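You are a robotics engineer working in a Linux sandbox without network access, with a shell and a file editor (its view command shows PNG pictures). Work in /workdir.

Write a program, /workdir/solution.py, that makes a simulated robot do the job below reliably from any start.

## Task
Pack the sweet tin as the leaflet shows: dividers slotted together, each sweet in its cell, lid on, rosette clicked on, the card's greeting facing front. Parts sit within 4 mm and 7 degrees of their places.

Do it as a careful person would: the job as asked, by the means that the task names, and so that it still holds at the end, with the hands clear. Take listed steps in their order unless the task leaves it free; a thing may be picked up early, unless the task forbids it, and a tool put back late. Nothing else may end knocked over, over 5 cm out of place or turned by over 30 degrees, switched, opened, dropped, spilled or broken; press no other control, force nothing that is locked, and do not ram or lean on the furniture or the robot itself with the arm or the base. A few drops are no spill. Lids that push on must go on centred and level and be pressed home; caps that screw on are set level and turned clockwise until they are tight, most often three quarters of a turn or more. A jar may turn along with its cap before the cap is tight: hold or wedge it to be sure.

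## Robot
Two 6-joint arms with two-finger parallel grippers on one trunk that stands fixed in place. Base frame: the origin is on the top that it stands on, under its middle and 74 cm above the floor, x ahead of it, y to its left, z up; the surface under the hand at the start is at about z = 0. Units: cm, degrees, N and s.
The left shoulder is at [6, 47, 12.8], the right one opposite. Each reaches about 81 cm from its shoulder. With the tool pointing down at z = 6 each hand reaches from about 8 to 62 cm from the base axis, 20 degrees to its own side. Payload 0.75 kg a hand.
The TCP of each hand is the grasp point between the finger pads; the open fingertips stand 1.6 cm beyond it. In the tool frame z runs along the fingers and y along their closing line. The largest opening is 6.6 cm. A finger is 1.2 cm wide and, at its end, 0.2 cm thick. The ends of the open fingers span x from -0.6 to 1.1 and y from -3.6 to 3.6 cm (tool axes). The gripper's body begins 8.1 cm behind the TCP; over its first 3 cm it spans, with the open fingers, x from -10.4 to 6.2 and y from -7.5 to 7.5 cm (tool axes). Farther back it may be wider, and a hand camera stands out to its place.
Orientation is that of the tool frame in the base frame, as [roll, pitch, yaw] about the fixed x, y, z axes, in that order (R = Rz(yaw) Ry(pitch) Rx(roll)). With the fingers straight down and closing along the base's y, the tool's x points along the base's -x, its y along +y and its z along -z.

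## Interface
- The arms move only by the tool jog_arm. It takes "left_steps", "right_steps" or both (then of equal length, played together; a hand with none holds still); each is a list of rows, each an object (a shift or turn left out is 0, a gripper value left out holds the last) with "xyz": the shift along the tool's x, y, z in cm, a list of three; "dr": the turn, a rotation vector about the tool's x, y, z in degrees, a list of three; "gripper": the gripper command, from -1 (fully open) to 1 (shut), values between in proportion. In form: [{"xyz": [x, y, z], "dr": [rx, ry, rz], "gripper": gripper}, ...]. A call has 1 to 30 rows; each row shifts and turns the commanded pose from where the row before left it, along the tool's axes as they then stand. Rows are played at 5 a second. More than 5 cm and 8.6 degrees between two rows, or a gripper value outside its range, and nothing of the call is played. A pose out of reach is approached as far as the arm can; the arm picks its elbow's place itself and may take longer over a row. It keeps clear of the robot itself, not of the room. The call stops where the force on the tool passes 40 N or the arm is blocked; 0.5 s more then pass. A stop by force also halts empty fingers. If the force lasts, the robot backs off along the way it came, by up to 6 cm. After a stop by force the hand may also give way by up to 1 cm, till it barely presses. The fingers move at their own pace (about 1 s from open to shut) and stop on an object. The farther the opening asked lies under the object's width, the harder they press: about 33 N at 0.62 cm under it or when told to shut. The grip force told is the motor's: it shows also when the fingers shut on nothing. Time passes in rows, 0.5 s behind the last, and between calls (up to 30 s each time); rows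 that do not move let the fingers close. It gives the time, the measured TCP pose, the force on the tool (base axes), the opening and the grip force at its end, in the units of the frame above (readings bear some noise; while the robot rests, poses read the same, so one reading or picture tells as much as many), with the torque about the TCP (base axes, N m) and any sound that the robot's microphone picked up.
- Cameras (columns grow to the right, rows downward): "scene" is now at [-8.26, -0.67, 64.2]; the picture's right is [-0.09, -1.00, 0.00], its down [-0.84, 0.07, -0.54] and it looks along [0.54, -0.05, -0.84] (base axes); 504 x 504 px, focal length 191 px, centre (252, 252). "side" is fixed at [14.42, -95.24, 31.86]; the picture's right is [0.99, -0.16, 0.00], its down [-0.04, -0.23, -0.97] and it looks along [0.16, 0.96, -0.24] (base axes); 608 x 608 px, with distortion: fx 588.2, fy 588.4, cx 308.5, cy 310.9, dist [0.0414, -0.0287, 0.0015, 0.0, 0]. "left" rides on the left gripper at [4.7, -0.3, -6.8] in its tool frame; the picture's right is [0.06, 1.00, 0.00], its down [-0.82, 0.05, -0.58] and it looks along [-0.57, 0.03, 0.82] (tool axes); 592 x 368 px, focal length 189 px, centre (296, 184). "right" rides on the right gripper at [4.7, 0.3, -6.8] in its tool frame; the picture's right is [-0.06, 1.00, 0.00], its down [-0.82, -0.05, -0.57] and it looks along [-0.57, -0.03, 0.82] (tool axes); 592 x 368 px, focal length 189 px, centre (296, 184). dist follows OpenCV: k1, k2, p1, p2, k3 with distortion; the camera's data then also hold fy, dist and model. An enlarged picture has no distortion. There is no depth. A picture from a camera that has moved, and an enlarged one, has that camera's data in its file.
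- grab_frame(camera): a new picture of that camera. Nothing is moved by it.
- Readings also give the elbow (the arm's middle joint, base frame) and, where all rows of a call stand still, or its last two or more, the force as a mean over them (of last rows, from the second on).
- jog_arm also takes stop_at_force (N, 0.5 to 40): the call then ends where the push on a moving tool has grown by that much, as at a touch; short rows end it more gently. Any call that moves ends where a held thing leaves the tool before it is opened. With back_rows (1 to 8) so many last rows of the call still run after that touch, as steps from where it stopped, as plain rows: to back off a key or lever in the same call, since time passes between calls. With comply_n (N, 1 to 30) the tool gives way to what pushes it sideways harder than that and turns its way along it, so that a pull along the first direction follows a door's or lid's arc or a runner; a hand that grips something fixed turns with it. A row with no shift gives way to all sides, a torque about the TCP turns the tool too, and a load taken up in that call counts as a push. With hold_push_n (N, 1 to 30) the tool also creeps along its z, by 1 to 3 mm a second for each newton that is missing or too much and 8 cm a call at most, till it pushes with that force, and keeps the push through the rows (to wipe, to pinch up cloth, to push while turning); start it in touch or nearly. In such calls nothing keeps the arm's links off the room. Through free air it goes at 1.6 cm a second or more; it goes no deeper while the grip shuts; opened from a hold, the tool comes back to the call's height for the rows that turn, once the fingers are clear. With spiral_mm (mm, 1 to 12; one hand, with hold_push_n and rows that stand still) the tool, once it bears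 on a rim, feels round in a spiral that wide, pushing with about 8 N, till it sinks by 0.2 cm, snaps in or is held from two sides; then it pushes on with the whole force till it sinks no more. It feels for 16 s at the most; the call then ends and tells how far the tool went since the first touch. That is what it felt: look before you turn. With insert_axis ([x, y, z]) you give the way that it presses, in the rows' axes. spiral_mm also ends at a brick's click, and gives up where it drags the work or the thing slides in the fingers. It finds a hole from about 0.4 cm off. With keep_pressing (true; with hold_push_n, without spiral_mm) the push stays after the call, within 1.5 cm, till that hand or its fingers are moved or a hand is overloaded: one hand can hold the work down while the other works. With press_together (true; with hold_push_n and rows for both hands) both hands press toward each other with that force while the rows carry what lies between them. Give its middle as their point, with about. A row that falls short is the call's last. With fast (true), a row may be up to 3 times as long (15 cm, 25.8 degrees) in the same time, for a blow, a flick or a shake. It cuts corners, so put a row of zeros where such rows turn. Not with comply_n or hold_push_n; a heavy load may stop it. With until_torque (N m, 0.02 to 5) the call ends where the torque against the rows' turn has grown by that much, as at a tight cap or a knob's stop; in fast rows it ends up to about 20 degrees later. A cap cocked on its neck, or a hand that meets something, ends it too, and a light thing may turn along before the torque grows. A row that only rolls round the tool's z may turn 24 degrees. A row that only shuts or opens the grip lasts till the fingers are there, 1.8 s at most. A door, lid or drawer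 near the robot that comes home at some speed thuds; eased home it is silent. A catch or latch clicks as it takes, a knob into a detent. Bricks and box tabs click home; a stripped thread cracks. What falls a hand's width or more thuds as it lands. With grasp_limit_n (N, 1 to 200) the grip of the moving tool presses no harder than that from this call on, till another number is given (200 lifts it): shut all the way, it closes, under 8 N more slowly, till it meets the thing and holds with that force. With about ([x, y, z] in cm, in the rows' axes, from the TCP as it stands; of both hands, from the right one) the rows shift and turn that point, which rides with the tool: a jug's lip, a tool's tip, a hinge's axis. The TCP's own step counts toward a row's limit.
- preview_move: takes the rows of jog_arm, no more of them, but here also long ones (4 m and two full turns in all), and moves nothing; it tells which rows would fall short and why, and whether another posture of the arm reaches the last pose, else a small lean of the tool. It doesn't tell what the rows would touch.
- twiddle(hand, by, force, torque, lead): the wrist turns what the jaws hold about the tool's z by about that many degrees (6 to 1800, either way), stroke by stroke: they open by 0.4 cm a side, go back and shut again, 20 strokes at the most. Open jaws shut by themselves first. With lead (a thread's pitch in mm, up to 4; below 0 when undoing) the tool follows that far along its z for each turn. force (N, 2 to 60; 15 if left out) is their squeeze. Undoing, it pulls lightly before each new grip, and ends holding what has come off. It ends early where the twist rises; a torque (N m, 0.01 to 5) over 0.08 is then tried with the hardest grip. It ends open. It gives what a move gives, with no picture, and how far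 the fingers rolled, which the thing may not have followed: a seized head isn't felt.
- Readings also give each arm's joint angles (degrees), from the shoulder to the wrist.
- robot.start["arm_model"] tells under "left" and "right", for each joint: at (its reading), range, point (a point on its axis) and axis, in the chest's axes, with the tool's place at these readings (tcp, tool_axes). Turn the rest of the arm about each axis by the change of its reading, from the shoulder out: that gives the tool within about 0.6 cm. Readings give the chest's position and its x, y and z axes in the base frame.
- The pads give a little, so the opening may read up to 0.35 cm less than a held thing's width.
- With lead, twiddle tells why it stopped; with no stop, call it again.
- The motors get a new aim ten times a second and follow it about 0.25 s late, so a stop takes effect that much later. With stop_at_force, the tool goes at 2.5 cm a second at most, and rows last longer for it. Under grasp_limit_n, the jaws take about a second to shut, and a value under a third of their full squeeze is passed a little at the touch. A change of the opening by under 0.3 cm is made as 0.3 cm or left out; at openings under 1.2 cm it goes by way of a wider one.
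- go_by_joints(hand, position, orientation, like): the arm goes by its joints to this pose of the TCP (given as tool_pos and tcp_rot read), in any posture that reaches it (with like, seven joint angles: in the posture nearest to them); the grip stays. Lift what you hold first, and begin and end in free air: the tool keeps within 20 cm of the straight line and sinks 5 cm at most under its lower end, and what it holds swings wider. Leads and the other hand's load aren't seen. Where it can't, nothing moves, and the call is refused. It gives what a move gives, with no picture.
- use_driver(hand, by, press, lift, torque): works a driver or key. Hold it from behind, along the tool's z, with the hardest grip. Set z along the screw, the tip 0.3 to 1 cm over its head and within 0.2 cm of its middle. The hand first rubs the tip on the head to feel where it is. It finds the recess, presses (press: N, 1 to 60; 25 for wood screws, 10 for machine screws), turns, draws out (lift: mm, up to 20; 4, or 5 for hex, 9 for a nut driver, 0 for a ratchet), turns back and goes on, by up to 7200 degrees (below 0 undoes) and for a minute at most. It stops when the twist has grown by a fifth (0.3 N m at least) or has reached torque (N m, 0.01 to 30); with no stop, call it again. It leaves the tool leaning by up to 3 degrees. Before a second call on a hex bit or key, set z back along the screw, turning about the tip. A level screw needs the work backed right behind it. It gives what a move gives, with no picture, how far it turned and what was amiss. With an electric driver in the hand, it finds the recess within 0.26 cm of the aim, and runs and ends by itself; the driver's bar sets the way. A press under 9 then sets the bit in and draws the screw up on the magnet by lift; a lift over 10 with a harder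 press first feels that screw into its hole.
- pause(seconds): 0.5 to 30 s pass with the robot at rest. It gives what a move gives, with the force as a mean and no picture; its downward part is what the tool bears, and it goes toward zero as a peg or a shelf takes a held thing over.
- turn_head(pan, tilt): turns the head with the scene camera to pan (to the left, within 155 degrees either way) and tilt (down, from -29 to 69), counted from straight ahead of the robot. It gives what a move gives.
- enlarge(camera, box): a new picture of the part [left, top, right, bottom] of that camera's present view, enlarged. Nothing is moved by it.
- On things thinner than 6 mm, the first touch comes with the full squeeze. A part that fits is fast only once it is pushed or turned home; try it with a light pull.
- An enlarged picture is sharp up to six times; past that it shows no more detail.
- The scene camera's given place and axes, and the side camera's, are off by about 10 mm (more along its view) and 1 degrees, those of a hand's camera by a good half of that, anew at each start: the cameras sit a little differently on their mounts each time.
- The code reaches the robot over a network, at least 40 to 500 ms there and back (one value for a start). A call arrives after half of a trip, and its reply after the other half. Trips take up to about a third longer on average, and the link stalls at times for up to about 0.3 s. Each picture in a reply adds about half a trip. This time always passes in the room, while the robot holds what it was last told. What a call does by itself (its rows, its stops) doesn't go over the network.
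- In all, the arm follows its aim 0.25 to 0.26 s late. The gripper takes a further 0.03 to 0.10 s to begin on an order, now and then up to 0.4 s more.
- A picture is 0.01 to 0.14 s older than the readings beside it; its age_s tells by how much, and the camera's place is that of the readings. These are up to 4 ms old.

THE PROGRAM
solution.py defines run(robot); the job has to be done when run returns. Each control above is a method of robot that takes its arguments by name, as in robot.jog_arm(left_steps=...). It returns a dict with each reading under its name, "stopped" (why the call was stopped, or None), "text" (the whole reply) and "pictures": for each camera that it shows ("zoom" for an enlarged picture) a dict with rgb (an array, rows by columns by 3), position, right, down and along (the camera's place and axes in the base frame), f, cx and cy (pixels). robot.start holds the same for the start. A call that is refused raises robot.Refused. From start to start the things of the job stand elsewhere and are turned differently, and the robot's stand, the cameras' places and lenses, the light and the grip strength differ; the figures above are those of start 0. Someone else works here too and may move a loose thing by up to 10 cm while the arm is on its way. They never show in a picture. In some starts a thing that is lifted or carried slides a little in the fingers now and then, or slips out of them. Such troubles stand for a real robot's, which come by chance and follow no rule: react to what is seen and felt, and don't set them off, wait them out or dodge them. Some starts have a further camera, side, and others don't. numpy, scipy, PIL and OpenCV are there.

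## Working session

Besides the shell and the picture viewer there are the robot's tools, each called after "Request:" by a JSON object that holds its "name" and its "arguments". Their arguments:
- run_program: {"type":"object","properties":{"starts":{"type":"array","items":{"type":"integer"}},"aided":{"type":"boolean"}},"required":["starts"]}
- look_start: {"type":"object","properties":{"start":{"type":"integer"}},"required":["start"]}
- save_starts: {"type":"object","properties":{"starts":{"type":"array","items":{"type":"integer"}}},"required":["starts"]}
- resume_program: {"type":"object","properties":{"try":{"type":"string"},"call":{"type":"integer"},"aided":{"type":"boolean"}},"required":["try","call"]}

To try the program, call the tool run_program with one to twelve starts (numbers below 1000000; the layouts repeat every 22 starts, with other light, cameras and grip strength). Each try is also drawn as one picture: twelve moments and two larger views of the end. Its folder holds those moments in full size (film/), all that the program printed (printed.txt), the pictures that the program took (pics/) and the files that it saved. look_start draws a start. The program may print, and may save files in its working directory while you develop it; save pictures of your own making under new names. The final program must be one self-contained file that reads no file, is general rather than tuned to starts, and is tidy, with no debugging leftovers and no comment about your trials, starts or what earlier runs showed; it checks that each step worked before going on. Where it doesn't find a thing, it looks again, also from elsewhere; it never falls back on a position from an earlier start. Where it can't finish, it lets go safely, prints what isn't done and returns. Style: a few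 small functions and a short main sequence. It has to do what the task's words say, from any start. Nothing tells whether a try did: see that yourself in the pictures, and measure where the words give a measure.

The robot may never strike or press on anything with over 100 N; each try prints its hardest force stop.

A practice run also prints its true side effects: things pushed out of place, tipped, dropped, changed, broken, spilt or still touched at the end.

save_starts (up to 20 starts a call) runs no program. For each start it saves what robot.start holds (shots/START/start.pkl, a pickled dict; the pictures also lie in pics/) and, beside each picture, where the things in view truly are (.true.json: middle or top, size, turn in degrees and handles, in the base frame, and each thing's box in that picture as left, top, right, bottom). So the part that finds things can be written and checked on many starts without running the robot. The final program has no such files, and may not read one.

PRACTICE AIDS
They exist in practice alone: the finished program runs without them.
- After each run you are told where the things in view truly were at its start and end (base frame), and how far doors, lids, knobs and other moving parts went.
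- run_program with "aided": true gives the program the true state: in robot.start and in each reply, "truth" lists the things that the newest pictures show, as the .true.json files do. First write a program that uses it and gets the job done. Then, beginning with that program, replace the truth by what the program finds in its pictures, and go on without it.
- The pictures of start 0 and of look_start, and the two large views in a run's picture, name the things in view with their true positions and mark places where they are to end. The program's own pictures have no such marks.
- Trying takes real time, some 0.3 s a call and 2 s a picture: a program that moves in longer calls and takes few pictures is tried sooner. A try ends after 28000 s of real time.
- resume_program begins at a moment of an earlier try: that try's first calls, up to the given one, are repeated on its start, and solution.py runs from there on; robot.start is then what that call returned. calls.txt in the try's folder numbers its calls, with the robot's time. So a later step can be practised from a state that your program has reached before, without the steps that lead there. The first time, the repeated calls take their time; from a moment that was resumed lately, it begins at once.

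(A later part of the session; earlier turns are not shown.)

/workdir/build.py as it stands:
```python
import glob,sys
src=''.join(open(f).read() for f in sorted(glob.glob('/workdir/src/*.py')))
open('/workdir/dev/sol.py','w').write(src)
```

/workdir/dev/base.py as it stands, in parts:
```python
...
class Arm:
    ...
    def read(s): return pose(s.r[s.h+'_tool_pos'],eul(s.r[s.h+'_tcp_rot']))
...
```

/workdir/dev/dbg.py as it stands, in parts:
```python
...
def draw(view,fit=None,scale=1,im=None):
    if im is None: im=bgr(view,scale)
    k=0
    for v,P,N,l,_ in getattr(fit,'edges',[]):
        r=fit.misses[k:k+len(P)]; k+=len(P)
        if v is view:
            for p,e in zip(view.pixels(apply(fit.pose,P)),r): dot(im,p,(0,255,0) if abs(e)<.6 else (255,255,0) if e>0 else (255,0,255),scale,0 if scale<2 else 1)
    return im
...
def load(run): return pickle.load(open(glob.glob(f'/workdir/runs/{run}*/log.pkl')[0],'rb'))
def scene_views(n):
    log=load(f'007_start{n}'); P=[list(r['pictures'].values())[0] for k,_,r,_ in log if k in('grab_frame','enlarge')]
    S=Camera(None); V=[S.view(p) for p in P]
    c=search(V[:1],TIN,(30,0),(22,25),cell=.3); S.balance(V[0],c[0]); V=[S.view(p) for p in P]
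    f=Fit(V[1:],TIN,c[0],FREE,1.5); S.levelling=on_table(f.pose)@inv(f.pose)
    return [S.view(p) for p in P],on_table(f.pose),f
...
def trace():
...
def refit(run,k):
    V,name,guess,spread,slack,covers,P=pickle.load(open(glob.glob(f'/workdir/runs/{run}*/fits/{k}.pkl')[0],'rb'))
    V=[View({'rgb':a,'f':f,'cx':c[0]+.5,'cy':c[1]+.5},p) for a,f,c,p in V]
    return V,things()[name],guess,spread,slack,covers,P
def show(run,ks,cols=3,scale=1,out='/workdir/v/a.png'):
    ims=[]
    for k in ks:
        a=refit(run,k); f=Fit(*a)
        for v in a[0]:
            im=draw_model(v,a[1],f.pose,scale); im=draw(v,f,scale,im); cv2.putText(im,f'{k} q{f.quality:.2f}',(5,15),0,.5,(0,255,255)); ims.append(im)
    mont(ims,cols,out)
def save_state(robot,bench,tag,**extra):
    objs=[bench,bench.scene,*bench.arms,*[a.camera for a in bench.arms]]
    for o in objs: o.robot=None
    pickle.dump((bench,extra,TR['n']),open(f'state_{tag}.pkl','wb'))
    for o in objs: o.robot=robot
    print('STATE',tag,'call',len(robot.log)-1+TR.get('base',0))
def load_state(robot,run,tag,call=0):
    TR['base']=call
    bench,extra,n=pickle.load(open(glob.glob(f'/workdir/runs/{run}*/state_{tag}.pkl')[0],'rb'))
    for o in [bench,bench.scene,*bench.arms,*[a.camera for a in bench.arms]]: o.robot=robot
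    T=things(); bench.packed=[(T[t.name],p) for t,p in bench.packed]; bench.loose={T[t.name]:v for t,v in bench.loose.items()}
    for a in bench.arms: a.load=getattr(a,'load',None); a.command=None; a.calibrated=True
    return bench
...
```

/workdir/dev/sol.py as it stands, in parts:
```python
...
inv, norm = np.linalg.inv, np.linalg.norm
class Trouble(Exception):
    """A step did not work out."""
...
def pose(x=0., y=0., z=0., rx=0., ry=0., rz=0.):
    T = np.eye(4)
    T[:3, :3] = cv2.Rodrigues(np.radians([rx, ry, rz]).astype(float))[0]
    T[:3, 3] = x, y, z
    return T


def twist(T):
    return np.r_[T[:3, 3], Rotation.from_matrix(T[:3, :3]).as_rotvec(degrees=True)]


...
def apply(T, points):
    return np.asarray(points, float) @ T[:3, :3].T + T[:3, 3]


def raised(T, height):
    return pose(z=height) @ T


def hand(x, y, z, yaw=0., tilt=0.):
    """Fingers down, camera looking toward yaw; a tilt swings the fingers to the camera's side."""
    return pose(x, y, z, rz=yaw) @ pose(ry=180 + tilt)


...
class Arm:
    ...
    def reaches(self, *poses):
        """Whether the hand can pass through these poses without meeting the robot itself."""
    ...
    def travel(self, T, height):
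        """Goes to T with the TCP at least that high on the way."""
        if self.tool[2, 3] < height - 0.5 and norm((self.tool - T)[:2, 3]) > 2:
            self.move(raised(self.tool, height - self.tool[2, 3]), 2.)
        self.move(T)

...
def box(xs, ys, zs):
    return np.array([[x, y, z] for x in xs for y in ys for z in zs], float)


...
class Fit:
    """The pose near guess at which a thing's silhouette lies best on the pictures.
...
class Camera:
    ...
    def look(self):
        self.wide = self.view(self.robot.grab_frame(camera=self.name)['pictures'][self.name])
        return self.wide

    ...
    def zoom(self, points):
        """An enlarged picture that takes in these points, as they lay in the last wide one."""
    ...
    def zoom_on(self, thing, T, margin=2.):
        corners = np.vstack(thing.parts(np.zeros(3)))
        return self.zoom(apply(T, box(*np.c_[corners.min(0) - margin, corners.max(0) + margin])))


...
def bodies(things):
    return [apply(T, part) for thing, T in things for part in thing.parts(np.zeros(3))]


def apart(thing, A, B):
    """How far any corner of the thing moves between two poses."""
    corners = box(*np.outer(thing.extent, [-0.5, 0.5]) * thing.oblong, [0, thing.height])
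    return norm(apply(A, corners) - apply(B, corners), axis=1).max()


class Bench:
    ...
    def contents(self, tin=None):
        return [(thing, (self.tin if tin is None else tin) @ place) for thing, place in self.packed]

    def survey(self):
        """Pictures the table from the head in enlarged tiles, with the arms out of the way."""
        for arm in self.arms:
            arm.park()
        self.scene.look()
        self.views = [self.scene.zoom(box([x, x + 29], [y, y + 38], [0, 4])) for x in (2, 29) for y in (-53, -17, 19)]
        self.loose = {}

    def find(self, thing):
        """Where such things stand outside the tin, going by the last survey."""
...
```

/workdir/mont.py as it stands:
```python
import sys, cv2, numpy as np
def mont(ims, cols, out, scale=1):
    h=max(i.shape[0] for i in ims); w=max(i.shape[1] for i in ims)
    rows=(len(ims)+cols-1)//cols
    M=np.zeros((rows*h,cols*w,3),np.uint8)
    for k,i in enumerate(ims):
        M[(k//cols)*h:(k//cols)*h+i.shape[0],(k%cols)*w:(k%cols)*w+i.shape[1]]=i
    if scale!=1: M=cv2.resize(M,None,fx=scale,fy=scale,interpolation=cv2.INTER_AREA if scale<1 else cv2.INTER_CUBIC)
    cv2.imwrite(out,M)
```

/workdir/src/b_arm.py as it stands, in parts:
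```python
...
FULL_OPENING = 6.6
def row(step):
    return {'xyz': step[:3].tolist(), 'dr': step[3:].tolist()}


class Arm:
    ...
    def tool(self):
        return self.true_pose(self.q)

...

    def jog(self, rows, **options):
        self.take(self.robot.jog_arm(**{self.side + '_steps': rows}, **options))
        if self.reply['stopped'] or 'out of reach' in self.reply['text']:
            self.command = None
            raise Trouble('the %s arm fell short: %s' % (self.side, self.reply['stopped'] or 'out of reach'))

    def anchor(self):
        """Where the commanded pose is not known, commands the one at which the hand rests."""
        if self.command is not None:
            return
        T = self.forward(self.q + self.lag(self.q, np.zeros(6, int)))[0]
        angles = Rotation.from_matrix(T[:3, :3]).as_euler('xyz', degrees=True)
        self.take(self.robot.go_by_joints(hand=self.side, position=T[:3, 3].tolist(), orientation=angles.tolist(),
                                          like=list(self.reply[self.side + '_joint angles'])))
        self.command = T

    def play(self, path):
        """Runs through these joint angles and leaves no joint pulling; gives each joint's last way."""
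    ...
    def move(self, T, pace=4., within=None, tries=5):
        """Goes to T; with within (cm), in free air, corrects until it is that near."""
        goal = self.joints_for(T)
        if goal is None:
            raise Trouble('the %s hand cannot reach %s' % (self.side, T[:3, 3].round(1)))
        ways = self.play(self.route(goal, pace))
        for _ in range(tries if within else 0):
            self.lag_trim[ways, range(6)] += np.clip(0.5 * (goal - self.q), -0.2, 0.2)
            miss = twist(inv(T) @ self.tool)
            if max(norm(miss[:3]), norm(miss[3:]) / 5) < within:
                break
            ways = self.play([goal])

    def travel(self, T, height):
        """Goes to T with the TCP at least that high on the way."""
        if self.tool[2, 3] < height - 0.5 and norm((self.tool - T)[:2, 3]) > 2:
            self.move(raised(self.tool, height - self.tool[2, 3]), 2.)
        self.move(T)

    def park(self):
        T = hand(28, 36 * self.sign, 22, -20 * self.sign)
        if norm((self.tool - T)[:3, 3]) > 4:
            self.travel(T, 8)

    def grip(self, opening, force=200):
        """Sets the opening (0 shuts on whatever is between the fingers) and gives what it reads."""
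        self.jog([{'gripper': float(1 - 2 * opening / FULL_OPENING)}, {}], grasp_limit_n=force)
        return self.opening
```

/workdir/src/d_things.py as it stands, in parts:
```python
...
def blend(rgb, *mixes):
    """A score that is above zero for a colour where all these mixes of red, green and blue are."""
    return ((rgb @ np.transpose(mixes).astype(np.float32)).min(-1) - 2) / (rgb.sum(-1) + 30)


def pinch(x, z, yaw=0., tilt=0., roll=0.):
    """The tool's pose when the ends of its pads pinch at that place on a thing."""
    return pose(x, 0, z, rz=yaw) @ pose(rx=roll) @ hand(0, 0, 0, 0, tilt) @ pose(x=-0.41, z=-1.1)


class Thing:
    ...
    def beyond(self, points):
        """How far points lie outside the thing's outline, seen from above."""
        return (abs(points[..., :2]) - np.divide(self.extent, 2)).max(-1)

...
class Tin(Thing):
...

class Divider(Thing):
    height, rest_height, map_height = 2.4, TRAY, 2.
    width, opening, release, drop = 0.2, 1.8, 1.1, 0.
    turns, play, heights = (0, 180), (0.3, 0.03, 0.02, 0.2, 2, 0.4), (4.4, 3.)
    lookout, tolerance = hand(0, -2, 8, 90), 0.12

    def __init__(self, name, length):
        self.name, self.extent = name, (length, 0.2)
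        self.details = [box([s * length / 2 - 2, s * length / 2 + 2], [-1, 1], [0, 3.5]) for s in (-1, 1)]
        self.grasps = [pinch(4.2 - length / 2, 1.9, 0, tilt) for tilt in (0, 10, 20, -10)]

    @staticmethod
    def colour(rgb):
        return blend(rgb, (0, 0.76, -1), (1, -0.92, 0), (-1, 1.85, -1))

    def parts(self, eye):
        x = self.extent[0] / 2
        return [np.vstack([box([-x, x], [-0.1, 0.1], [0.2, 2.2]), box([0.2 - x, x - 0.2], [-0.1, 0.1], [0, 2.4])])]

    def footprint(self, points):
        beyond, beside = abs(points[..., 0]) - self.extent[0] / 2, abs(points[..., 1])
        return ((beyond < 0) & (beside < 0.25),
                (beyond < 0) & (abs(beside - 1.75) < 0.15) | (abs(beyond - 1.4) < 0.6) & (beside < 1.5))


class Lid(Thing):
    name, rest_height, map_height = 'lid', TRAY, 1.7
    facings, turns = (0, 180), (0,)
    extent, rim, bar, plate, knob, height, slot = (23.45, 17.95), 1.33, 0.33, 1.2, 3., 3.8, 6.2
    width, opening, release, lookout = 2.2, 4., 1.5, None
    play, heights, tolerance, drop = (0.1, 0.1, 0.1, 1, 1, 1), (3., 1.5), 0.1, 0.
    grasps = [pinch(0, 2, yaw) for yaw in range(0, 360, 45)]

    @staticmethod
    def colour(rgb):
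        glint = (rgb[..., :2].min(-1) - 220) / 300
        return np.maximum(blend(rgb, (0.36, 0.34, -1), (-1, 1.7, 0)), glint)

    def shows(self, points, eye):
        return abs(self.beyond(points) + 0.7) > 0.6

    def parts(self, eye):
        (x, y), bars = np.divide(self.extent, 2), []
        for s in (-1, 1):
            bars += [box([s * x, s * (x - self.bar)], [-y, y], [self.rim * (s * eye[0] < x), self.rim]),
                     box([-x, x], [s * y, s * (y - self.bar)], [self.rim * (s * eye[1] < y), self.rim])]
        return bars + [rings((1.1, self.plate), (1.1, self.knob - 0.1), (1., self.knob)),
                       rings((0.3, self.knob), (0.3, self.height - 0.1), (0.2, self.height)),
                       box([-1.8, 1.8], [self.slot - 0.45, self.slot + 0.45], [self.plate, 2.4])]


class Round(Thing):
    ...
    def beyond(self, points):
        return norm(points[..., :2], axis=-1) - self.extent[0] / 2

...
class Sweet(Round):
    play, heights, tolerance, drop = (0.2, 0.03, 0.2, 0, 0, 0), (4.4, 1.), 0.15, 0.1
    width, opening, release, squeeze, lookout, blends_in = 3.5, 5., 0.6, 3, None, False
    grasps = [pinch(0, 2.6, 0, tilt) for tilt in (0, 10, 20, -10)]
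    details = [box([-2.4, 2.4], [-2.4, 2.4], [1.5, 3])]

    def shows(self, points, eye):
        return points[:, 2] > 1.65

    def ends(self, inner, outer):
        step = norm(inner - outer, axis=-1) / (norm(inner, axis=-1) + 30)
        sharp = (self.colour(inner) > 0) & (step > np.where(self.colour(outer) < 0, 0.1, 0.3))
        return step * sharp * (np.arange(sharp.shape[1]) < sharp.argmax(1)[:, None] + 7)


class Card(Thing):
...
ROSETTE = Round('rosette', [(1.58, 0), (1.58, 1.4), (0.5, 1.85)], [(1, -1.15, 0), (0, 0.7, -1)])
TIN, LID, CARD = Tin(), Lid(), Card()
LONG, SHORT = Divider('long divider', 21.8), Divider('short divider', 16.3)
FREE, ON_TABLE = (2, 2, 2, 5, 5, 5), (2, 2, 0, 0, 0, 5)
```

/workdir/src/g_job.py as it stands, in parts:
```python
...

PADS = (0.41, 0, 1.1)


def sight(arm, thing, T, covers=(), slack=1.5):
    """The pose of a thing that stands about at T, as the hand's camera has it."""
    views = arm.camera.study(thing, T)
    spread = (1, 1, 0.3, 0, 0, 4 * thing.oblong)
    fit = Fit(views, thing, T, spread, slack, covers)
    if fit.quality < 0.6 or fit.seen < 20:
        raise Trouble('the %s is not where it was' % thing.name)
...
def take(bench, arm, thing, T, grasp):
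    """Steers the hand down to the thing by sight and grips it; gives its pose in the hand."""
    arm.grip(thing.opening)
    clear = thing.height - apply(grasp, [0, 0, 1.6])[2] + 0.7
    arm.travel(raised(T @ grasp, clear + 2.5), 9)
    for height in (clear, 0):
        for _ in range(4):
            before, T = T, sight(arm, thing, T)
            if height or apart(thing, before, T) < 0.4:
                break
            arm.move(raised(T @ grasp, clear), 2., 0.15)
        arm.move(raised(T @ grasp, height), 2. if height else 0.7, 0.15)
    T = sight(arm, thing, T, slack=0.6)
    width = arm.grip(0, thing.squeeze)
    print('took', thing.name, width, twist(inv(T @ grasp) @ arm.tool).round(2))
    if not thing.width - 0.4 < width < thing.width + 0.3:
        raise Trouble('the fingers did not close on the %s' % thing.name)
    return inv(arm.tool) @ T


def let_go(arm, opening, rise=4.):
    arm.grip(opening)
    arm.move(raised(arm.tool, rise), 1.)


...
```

View /workdir/v/a.png

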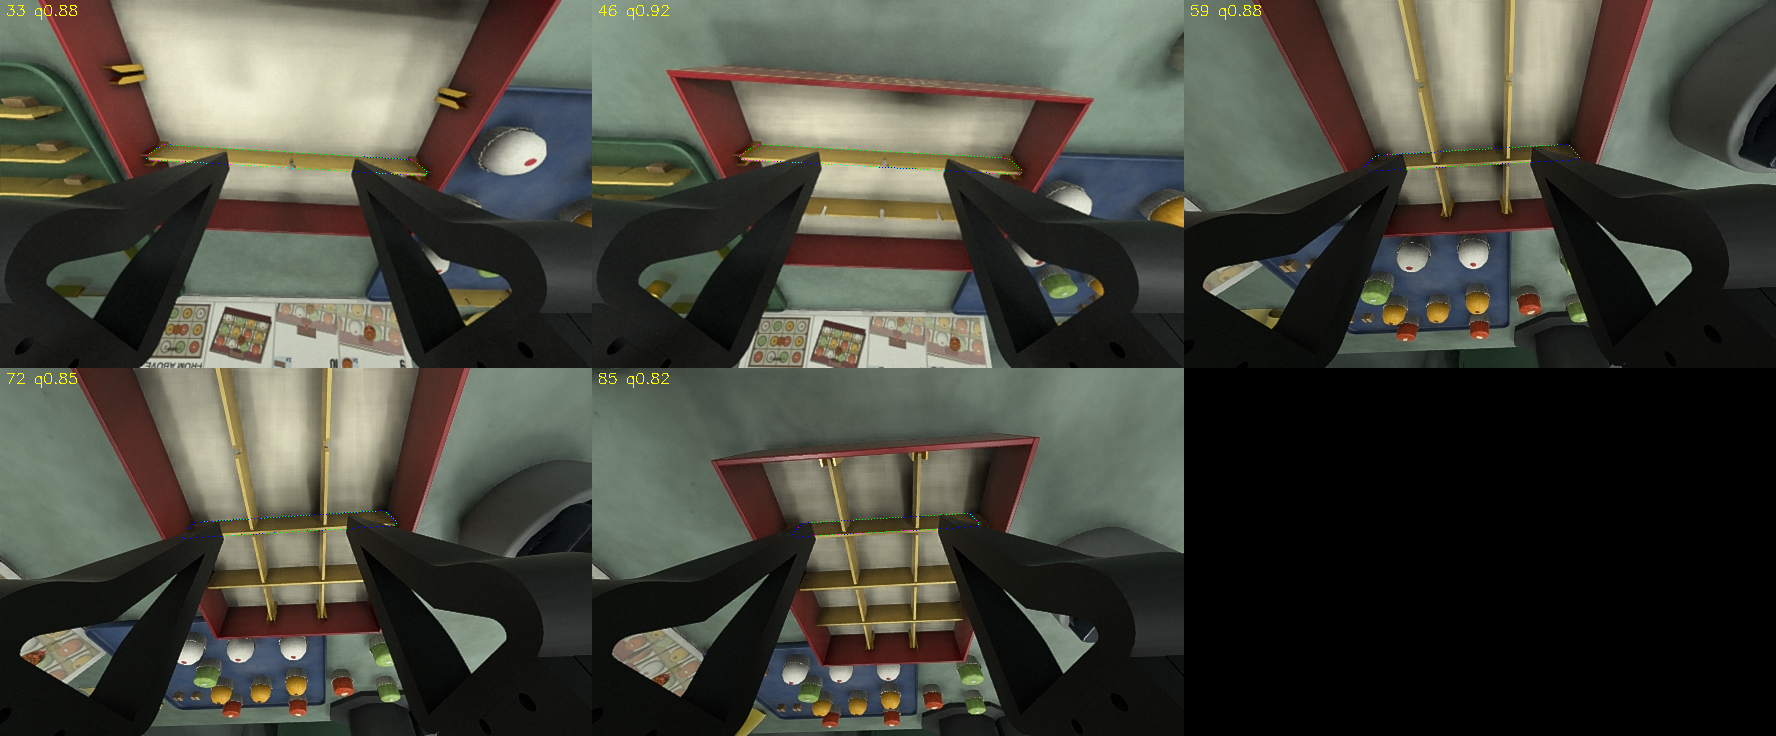

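```bash
cd /workdir && python - <<'E'
p='/workdir/src/b_arm.py'; s=open(p).read()
a=s.index("    def jog(self"); b=s.index("    def anchor")
s=s[:a]+'''    def jog(self, rows, **options):
        self.take(self.robot.jog_arm(**{self.side + '_steps': rows}, **options))
        stopped = self.reply['stopped']
        if stopped or 'out of reach' in self.reply['text']:
            self.command = None
            if stopped and 'left the tool' in stopped:
                self.load = None
            raise Trouble('the %s arm fell short: %s' % (self.side, stopped or 'out of reach'))

'''+s[b:]
s=s.replace('''            ways = self.play([goal])

''','''            ways = self.play([goal])
        if norm((self.tool - T)[:3, 3]) > 1.5:
            self.command = None
            raise Trouble('something is in the way of the %s hand' % self.side)

    def rise(self, height, pace=1.):
        """Goes straight up, also where the commanded pose is not known."""
        if self.command is None:
            rows = int(height / pace) + 1
            self.jog([row(np.r_[self.tool[2, :3] * (height + 0.5) / rows, 0, 0, 0])] * rows)
        else:
            self.move(raised(self.tool, height), pace)

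    def press(self, force, **options):
        """Pushes straight down with that force."""
        self.command = None
        self.take(self.robot.jog_arm(**{self.side + '_steps': [{}] * 15}, hold_push_n=force, **options))

''')
s=s.replace("            self.move(raised(self.tool, height - self.tool[2, 3]), 2.)\n","            self.rise(height - self.tool[2, 3], 2.)\n")
open(p,'w').write(s)

p='/workdir/src/d_things.py'; s=open(p).read()
s=s.replace("lookout, tolerance = hand(0, -2, 8, 90), 0.12","lookout, rest, tolerance = hand(0, -1.6, 7.5, 90, -15), (0.1, 0.02, 0.5, 0, 1.5, 0.1), 0.12")
s=s.replace("    details = [box([-2.4","    rest = (0.4, 0.4, 0.1, 0, 0, 0)\n    details = [box([-2.4")
s=s.replace("    grasps = [pinch(0, 2, yaw) for yaw in range(0, 360, 45)]","    grasps, rest = [pinch(0, 2, yaw) for yaw in range(0, 360, 45)], (0.2, 0.2, 0.4, 1.5, 1.5, 0.5)")
open(p,'w').write(s)

p='/workdir/src/g_job.py'; s=open(p).read()
s=s.replace('''    return inv(arm.tool) @ T


def let_go(arm, opening, rise=4.):
    arm.grip(opening)
    arm.move(raised(arm.tool, rise), 1.)
''','''    arm.load = Load(thing, inv(arm.tool) @ T, arm.tool)


def let_go(arm, gap):
    """Opens the fingers by that much and draws them up."""
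    arm.load = None
    arm.grip(min(arm.opening + gap, FULL_OPENING))
    arm.rise(4.)
''')
s=s.replace('''PADS = (0.41, 0, 1.1)
''','''PADS = (0.41, 0, 1.1)


class Load:
    """A thing in a hand: its pose in the tool's frame, and the tool's pose when it was taken."""

    def __init__(self, thing, held, origin):
        self.thing, self.held, self.origin = thing, held, origin
''')
open(p,'w').write(s)
E
cat > dev/exp.py <<'E'
from dbg import *
def pick(b,arm,th,g):
    for _ in range(4):
        try:
            take(b,arm,th,b.find(th)[0],g); arm.rise(2,.7); arm.rise(4,1.); return
        except Trouble as e:
            print(e); let_go(arm,1.); b.survey()
def main(robot):
    trace()
    b=load_state(robot,'024_start1','filled',775)
    for a in b.arms: a.take(robot.jog_arm(left_steps=[{}]))
    arm=b.arms[1]
    pick(b,arm,LID,pinch(0,2,135)); held=arm.load.held
    f=Fit([arm.camera.look()],LID,arm.tool@held,LID.play,.8,(),apply(inv(held),PADS)); held=inv(arm.tool)@f.pose
    for h in (4,2.5,1.5):
        arm.move(b.tin@pose(z=3.57+h)@inv(held),2.,.1)
        v=[arm.camera.look()]
        Fit(v,LID,arm.tool@held,LID.play,.8,(),apply(inv(held),PADS))
        Fit(v,TIN,b.tin,(0.3, 0.3, 0.1, 0.3, 0.3, 0.7),1.,bodies(b.contents()+[(LID,arm.tool@held)]))
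    b.scene.look(); v=[b.scene.zoom_on(LID,arm.tool@held)]
    Fit(v,LID,arm.tool@held,FREE,.8)
    save_state(robot,b,'hover',held=held)
E
python build.py
```

```text
(no output)
```

Request:
{"name": "resume_program", "arguments": {"try": "024_start1", "call": 775}}

```text
start 1: the program ran to its end; ended at 1283 s after 27 calls; force stops 0; side effects: sw lid is still touched; picture: runs/026_start1/film.png
truly, at the start (base frame, cm): sweet tin middle [36.3, -5.4, 2.3], turned -90.0 degrees; long divider middle [42.8, 25.5, 1.6], turned -90.0 degrees; long divider middle [46.3, 25.5, 1.6], turned -90.0 degrees; short divider middle [20.3, -28.0, 1.6], turned -90.0 degrees; short divider middle [23.7, -28.0, 1.6], turned -90.0 degrees; short divider middle [27.1, -28.0, 1.6], turned -90.0 degrees; carrot barfi middle [14.6, 28.6, 1.7], turned 41.0 degrees; pista peda middle [9.3, 18.5, 1.7], turned 176.0 degrees; coconut laddoo middle [21.8, 15.0, 2.1], turned 98.0 degrees; carrot barfi middle [22.9, 36.4, 2.1], turned -42.0 degrees; besan laddoo middle [22.4, 26.5, 2.1], turned 116.0 degrees; carrot barfi middle [35.8, 36.0, 2.1], turned 51.0 degrees; besan laddoo middle [28.8, 29.0, 2.1], turned 145.0 degrees; pista peda middle [6.3, 32.1, 1.7], turned -78.0 degrees; coconut laddoo middle [28.8, 15.0, 2.1], turned 4.0 degrees; besan laddoo middle [35.8, 29.0, 2.1], turned 98.0 degrees
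truly, at the end (base frame, cm): sweet tin middle [20.6, -2.2, 2.3], turned -91.0 degrees; long divider middle [23.3, -2.3, 1.8], turned -91.0 degrees; long divider middle [17.8, -2.2, 1.8], turned -91.0 degrees; short divider middle [20.7, 3.2, 1.8], turned 179.0 degrees; short divider middle [20.6, -2.3, 1.8], turned 179.0 degrees; short divider middle [20.4, -7.7, 1.8], turned 178.0 degrees; carrot barfi middle [20.6, 0.6, 2.3], turned 58.0 degrees; pista peda middle [26.1, 0.5, 2.3], turned -126.0 degrees; coconut laddoo middle [15.2, 6.3, 2.3], turned 112.0 degrees; carrot barfi middle [26.3, 6.0, 2.3], turned -148.0 degrees; besan laddoo middle [20.3, -5.1, 2.3], turned 115.0 degrees; carrot barfi middle [25.9, -10.7, 2.3], turned -161.0 degrees; besan laddoo middle [15.1, 0.7, 2.3], turned 159.0 degrees; pista peda middle [15.0, -4.9, 2.3], turned -19.0 degrees; coconut laddoo middle [15.0, -10.4, 2.3], turned 108.0 degrees; besan laddoo middle [20.8, 6.1, 2.3], turned 67.0 degrees
  #1 lid q0.98 n226 d [ 0.49 -0.35  0.1  -0.   -0.    0.04]
  #2 lid q0.98 n251 d [-0.05  0.   -0.06 -0.   -0.   -0.  ]
  #3 lid q0.88 n228 d [-0.09  0.01  0.05 -0.    0.   -0.28]
took lid 2.07 [-0.02 -0.14  0.    0.22 -0.27 -0.24]
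  #4 lid q0.89 n197 d [ 0.07  0.12 -0.08 -0.49 -0.41  0.21]
  #5 lid q0.87 n215 d [-0.    0.   -0.01 -0.1  -0.14  0.03]
  #6 tin q0.49 n219 d [ 0.09  0.06 -0.04 -0.68 -1.5  -0.1 ]
  #7 lid q0.88 n217 d [-0.    0.01 -0.01 -0.15 -0.18  0.05]
  #8 tin q0.34 n221 d [ 0.17  0.09 -0.05 -0.86 -0.32 -0.3 ]
  #9 lid q0.86 n222 d [-0.01  0.   -0.01 -0.16 -0.2   0.06]
  #10 tin q0.20 n224 d [ 0.09 -0.    0.05  0.15  0.03  0.5 ]
  #11 lid q0.86 n333 d [-0.02 -0.05  0.05 -0.15  0.43  0.03]
STATE hover call 802
```

```bash
cd /workdir && cat > /tmp/a.py <<'E'
import sys; sys.path.insert(0,'/workdir/dev')
from dbg import *
show('026',[6,8,10,11],2,1.5)
E
python /tmp/a.py
```

```text
(no output)
```

View /workdir/v/a.png

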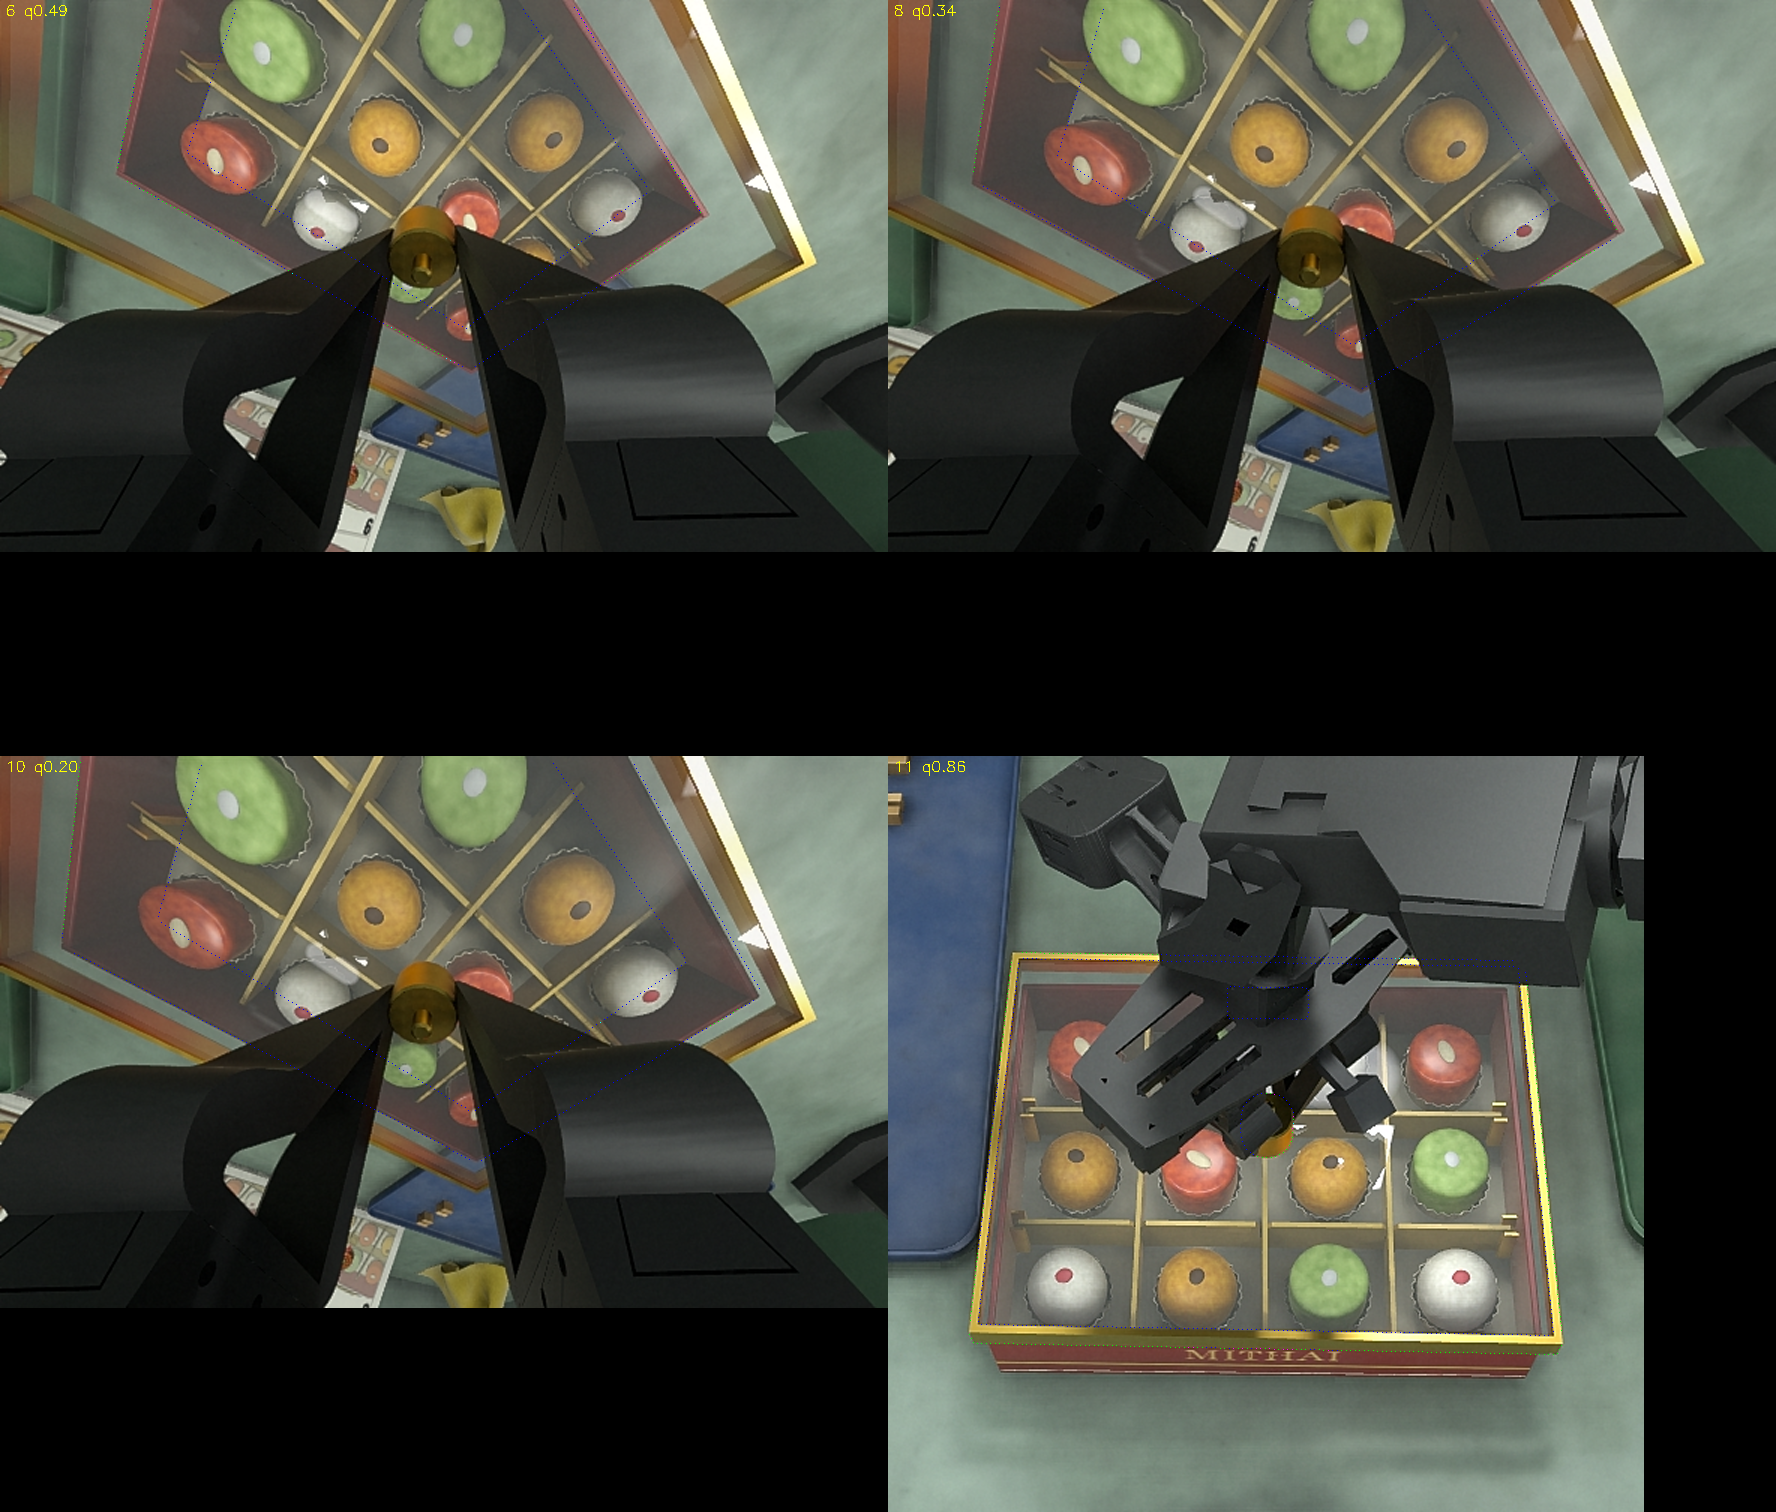

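```bash
cd /workdir
python - <<'E'
p='/workdir/src/d_things.py'; s=open(p).read()
s=s.replace('''class Divider(Thing):''','''class GlazedTin(Tin):
    """The tin as it shows through the lid's window."""

    @staticmethod
    def colour(rgb):
        return blend(rgb, (1, -0.97, 0), (0, -0.78, 1))

    def shows(self, points, eye):
        return (points[:, 2] > self.height - 0.3) & (self.beyond(points) > -0.1)


class Divider(Thing):''')
s=s.replace("TIN, LID, CARD = Tin(), Lid(), Card()","TIN, GLAZED_TIN, LID, CARD = Tin(), GlazedTin(), Lid(), Card()")
open(p,'w').write(s)
E
python build.py; cat > /tmp/a.py <<'E'
import sys; sys.path.insert(0,'/workdir/dev')
from dbg import *
rng=np.random.default_rng(0); ims=[]
for k in (6,8,10):
    V,th,g,sp,sl,cv,pv=refit('026',k)
    lid=Fit(*refit('026',k-1)).pose
    cv=bodies([(LID,lid)])
    for sp in ((0.3, 0.3, 0.1, 0.3, 0.3, 0.7),(.3,.3,.03,.1,.1,.7)):
        f=Fit(V,GLAZED_TIN,g,sp,1.,cv); print(k,round(f.quality,2),f.seen,twist(inv(g)@f.pose),'lid in tin',twist(inv(f.pose)@lid))
        print('   ',[round(apart(TIN,f.pose,Fit(V,GLAZED_TIN,g@pose(*rng.uniform(-.4,.4,2)),sp,1.,cv).pose),2).item() for _ in range(5)])
    ims.append(draw(V[0],f,1))
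E
python /tmp/a.py
```

```text
6 0.96 187 [ 0.08 -0.01  0.03  0.07 -0.68  0.42] lid in tin [-0.04 -0.06  7.53 -0.28  0.65 -0.53]
    [0.0, 0.01, 0.01, 0.01, 0.01]
6 0.96 186 [ 0.09  0.    0.03  0.12 -0.54  0.47] lid in tin [-0.07 -0.06  7.53 -0.34  0.51 -0.57]
    [0.0, 0.0, 0.0, 0.0, 0.0]
8 0.97 185 [ 0.09  0.02  0.06  0.06 -0.51  0.43] lid in tin [ 0.03 -0.03  5.97 -0.26  0.27 -0.21]
    [0.0, 0.0, 0.0, 0.0, 0.0]
8 0.97 187 [ 0.09  0.02  0.06  0.08 -0.43  0.43] lid in tin [ 0.02 -0.04  5.96 -0.28  0.18 -0.22]
    [0.0, 0.0, 0.0, 0.0, 0.0]
10 0.95 192 [ 0.05  0.03  0.04 -0.03 -0.46  0.33] lid in tin [ 0.08  0.01  4.98  0.01  0.1  -0.26]
    [0.0, 0.0, 0.0, 0.0, 0.0]
10 0.95 192 [ 0.05  0.03  0.04 -0.01 -0.42  0.34] lid in tin [ 0.07  0.01  4.98 -0.01  0.06 -0.26]
    [0.0, 0.58, 0.58, 0.0, 0.58]
```

```bash
cd /workdir && cat > dev/exp.py <<'E'
from dbg import *
def tell(arm,held,tin,tag):
    r=arm.reply; s=arm.side
    print(tag,r['time'],twist(inv(tin)@arm.tool@held),r[s+'_ft_force'],r[s+'_grip_width'],r['stopped'],[l for l in r['text'].split('\n') if not l.startswith(('left_','right_','left j','right j','time','chest','head'))])
def main(robot):
    trace()
    b=load_state(robot,'026_start1','hover',802)
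    for a in b.arms: a.take(robot.jog_arm(left_steps=[{}]))
    arm=b.arms[1]; held=arm.load.held
    for h in (1.5,):
        v=[arm.camera.look()]
        f=Fit(v,LID,arm.tool@held,LID.play,.8,(),apply(inv(held),PADS)); held=inv(arm.tool)@f.pose
        tin=Fit(v,GLAZED_TIN,b.tin,(0.3, 0.3, 0.1, 0.3, 0.3, 0.7),.6,bodies([(LID,arm.tool@held)])).pose
        arm.move(tin@pose(z=3.57+h)@inv(held),.6,.07); tell(arm,held,tin,'hover')
    for h in (1.1,.7,.3,0):
        arm.move(tin@pose(z=3.57+h)@inv(held),.4); tell(arm,held,tin,h)
    arm.camera.look()
    for F in (8,16,28):
        arm.press(F); tell(arm,held,tin,F)
    arm.camera.look()
    let_go(arm,1.8); tell(arm,held,tin,'up')
    v=[arm.camera.look()]
    f=Fit(v,LID,tin@pose(z=3.57),LID.rest,.8); print(twist(inv(tin)@f.pose))
    left=b.arms[0]
    for G in (pose(-17,0,7)@hand(0,0,0,0,-15),pose(-12,13,7)@hand(0,0,0,-60,-15)):
        if left.reaches(b.tin@G):
            left.travel(b.tin@G,10); left.camera.look(); left.camera.zoom(apply(b.tin,box([-12,-8],[5,9],[0,6])))
    b.survey()
    save_state(robot,b,'lidded')
E
python build.py
```

```text
(no output)
```

Request:
{"name": "resume_program", "arguments": {"try": "026_start1", "call": 802}}

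```text
start 1: the program ran to its end; ended at 1351 s after 40 calls; force stops 0; side effects: none; picture: runs/027_start1/film.png
truly, at the start (base frame, cm): sweet tin middle [36.3, -5.4, 2.3], turned -90.0 degrees; long divider middle [42.8, 25.5, 1.6], turned -90.0 degrees; long divider middle [46.3, 25.5, 1.6], turned -90.0 degrees; short divider middle [20.3, -28.0, 1.6], turned -90.0 degrees; short divider middle [23.7, -28.0, 1.6], turned -90.0 degrees; short divider middle [27.1, -28.0, 1.6], turned -90.0 degrees; carrot barfi middle [14.6, 28.6, 1.7], turned 41.0 degrees; pista peda middle [9.3, 18.5, 1.7], turned 176.0 degrees; coconut laddoo middle [21.8, 15.0, 2.1], turned 98.0 degrees; carrot barfi middle [22.9, 36.4, 2.1], turned -42.0 degrees; besan laddoo middle [22.4, 26.5, 2.1], turned 116.0 degrees; carrot barfi middle [35.8, 36.0, 2.1], turned 51.0 degrees; besan laddoo middle [28.8, 29.0, 2.1], turned 145.0 degrees; pista peda middle [6.3, 32.1, 1.7], turned -78.0 degrees; coconut laddoo middle [28.8, 15.0, 2.1], turned 4.0 degrees; besan laddoo middle [35.8, 29.0, 2.1], turned 98.0 degrees
truly, at the end (base frame, cm): sweet tin middle [22.6, -4.7, 2.3], turned -92.0 degrees; long divider middle [25.4, -4.8, 1.8], turned -92.0 degrees; long divider middle [19.9, -4.7, 1.8], turned -92.0 degrees; short divider middle [22.8, 0.8, 1.8], turned 178.0 degrees; short divider middle [22.6, -4.7, 1.8], turned 178.0 degrees; short divider middle [22.4, -10.2, 1.8], turned 178.0 degrees; carrot barfi middle [22.6, -1.8, 2.3], turned 57.0 degrees; pista peda middle [28.1, -2.0, 2.3], turned -126.0 degrees; coconut laddoo middle [17.3, 3.9, 2.3], turned 112.0 degrees; carrot barfi middle [28.4, 3.5, 2.3], turned -148.0 degrees; besan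 laddoo middle [22.3, -7.6, 2.3], turned 115.0 degrees; carrot barfi middle [27.8, -13.2, 2.3], turned -161.0 degrees; besan laddoo middle [17.2, -1.6, 2.3], turned 159.0 degrees; pista peda middle [17.0, -7.2, 2.3], turned -19.0 degrees; coconut laddoo middle [16.8, -12.7, 2.3], turned 107.0 degrees; besan laddoo middle [22.8, 3.7, 2.3], turned 66.0 degrees
  #1 lid q0.89 n219 d [ 0.06  0.12 -0.33 -0.59 -0.77  0.22]
  #2 tin q0.94 n196 d [ 0.05  0.    0.06 -0.03 -0.46  0.36]
hover 1291.9 [ 0.02  0.05  5.07 -0.1  -0.01  0.01] [-1.9, -3.6, -3.0] 2.07 None []
1.1 1294.1 [-0.02  0.04  4.6   0.05 -0.14 -0.08] [-0.7, -2.2, -4.1] 2.07 None []
0.7 1296.3 [ 0.02 -0.02  4.27 -0.03 -0.07 -0.05] [-0.6, -0.4, -2.1] 2.07 None []
0.3 1298.4 [-0.08  0.06  4.01  0.18  0.14 -0.13] [0.6, 1.0, -1.5] 2.07 None []
0 1300.5 [-0.15  0.06  3.89  0.25  0.36 -0.12] [0.0, 2.4, 3.1] 2.07 None []
8 1305.0 [-0.23  0.07  3.66  0.39  0.78 -0.08] [0.7, -0.2, 9.1] 2.07 None []
16 1308.9 [-0.28  0.09  3.61  0.45  1.28 -0.04] [-2.2, -5.8, 15.7] 2.07 None []
28 1312.7 [-0.61  0.32  3.09  1.    2.41  0.16] [-4.7, -11.7, 30.3] 2.07 None []
up 1317.6 [-0.15 -0.01  4.11  0.02  0.14  0.36] [-1.7, -4.4, -2.4] 3.89 None []
  #3 lid q0.93 n246 d [-0.17  0.08  0.08 -0.45 -0.38  0.06]
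[-0.17  0.08  3.65 -0.45 -0.38  0.06]
STATE lidded call 842
```

```bash
cd /workdir && cat > /tmp/a.py <<'E'
import sys; sys.path.insert(0,'/workdir/dev')
from dbg import *
log=load('027'); ims=[]
for i,(k,a,r,_) in enumerate(log):
    if k in('grab_frame','enlarge') and a['camera']!='scene':
        p=list(r['pictures'].values())[0]; im=p['rgb'][...,::-1].copy(); cv2.putText(im,str(i),(5,15),0,.5,(0,255,255)); ims.append(im)
    if k=='jog_arm' and 'left_steps' in a: print(i,r['left_tool_pos'],r['left_ft_force'])
mont(ims[1:],3,'/workdir/v/a.png')
E
python /tmp/a.py
```

```text
1 [28.94, 35.72, 22.22] [-0.3, -0.5, -0.6]
2 [28.94, 35.72, 22.22] [-0.5, -0.8, 0.6]
22 [20.93, 14.47, 6.87] [-0.6, 0.8, -1.7]
26 [21.0, 14.56, 10.09] [-1.7, 0.6, -0.1]
27 [32.97, 9.01, 6.82] [-10.6, 6.7, 2.0]
30 [32.96, 9.35, 7.17] [-2.1, 3.7, -1.3]
31 [29.03, 35.78, 22.1] [0.7, -2.0, 1.3]
```

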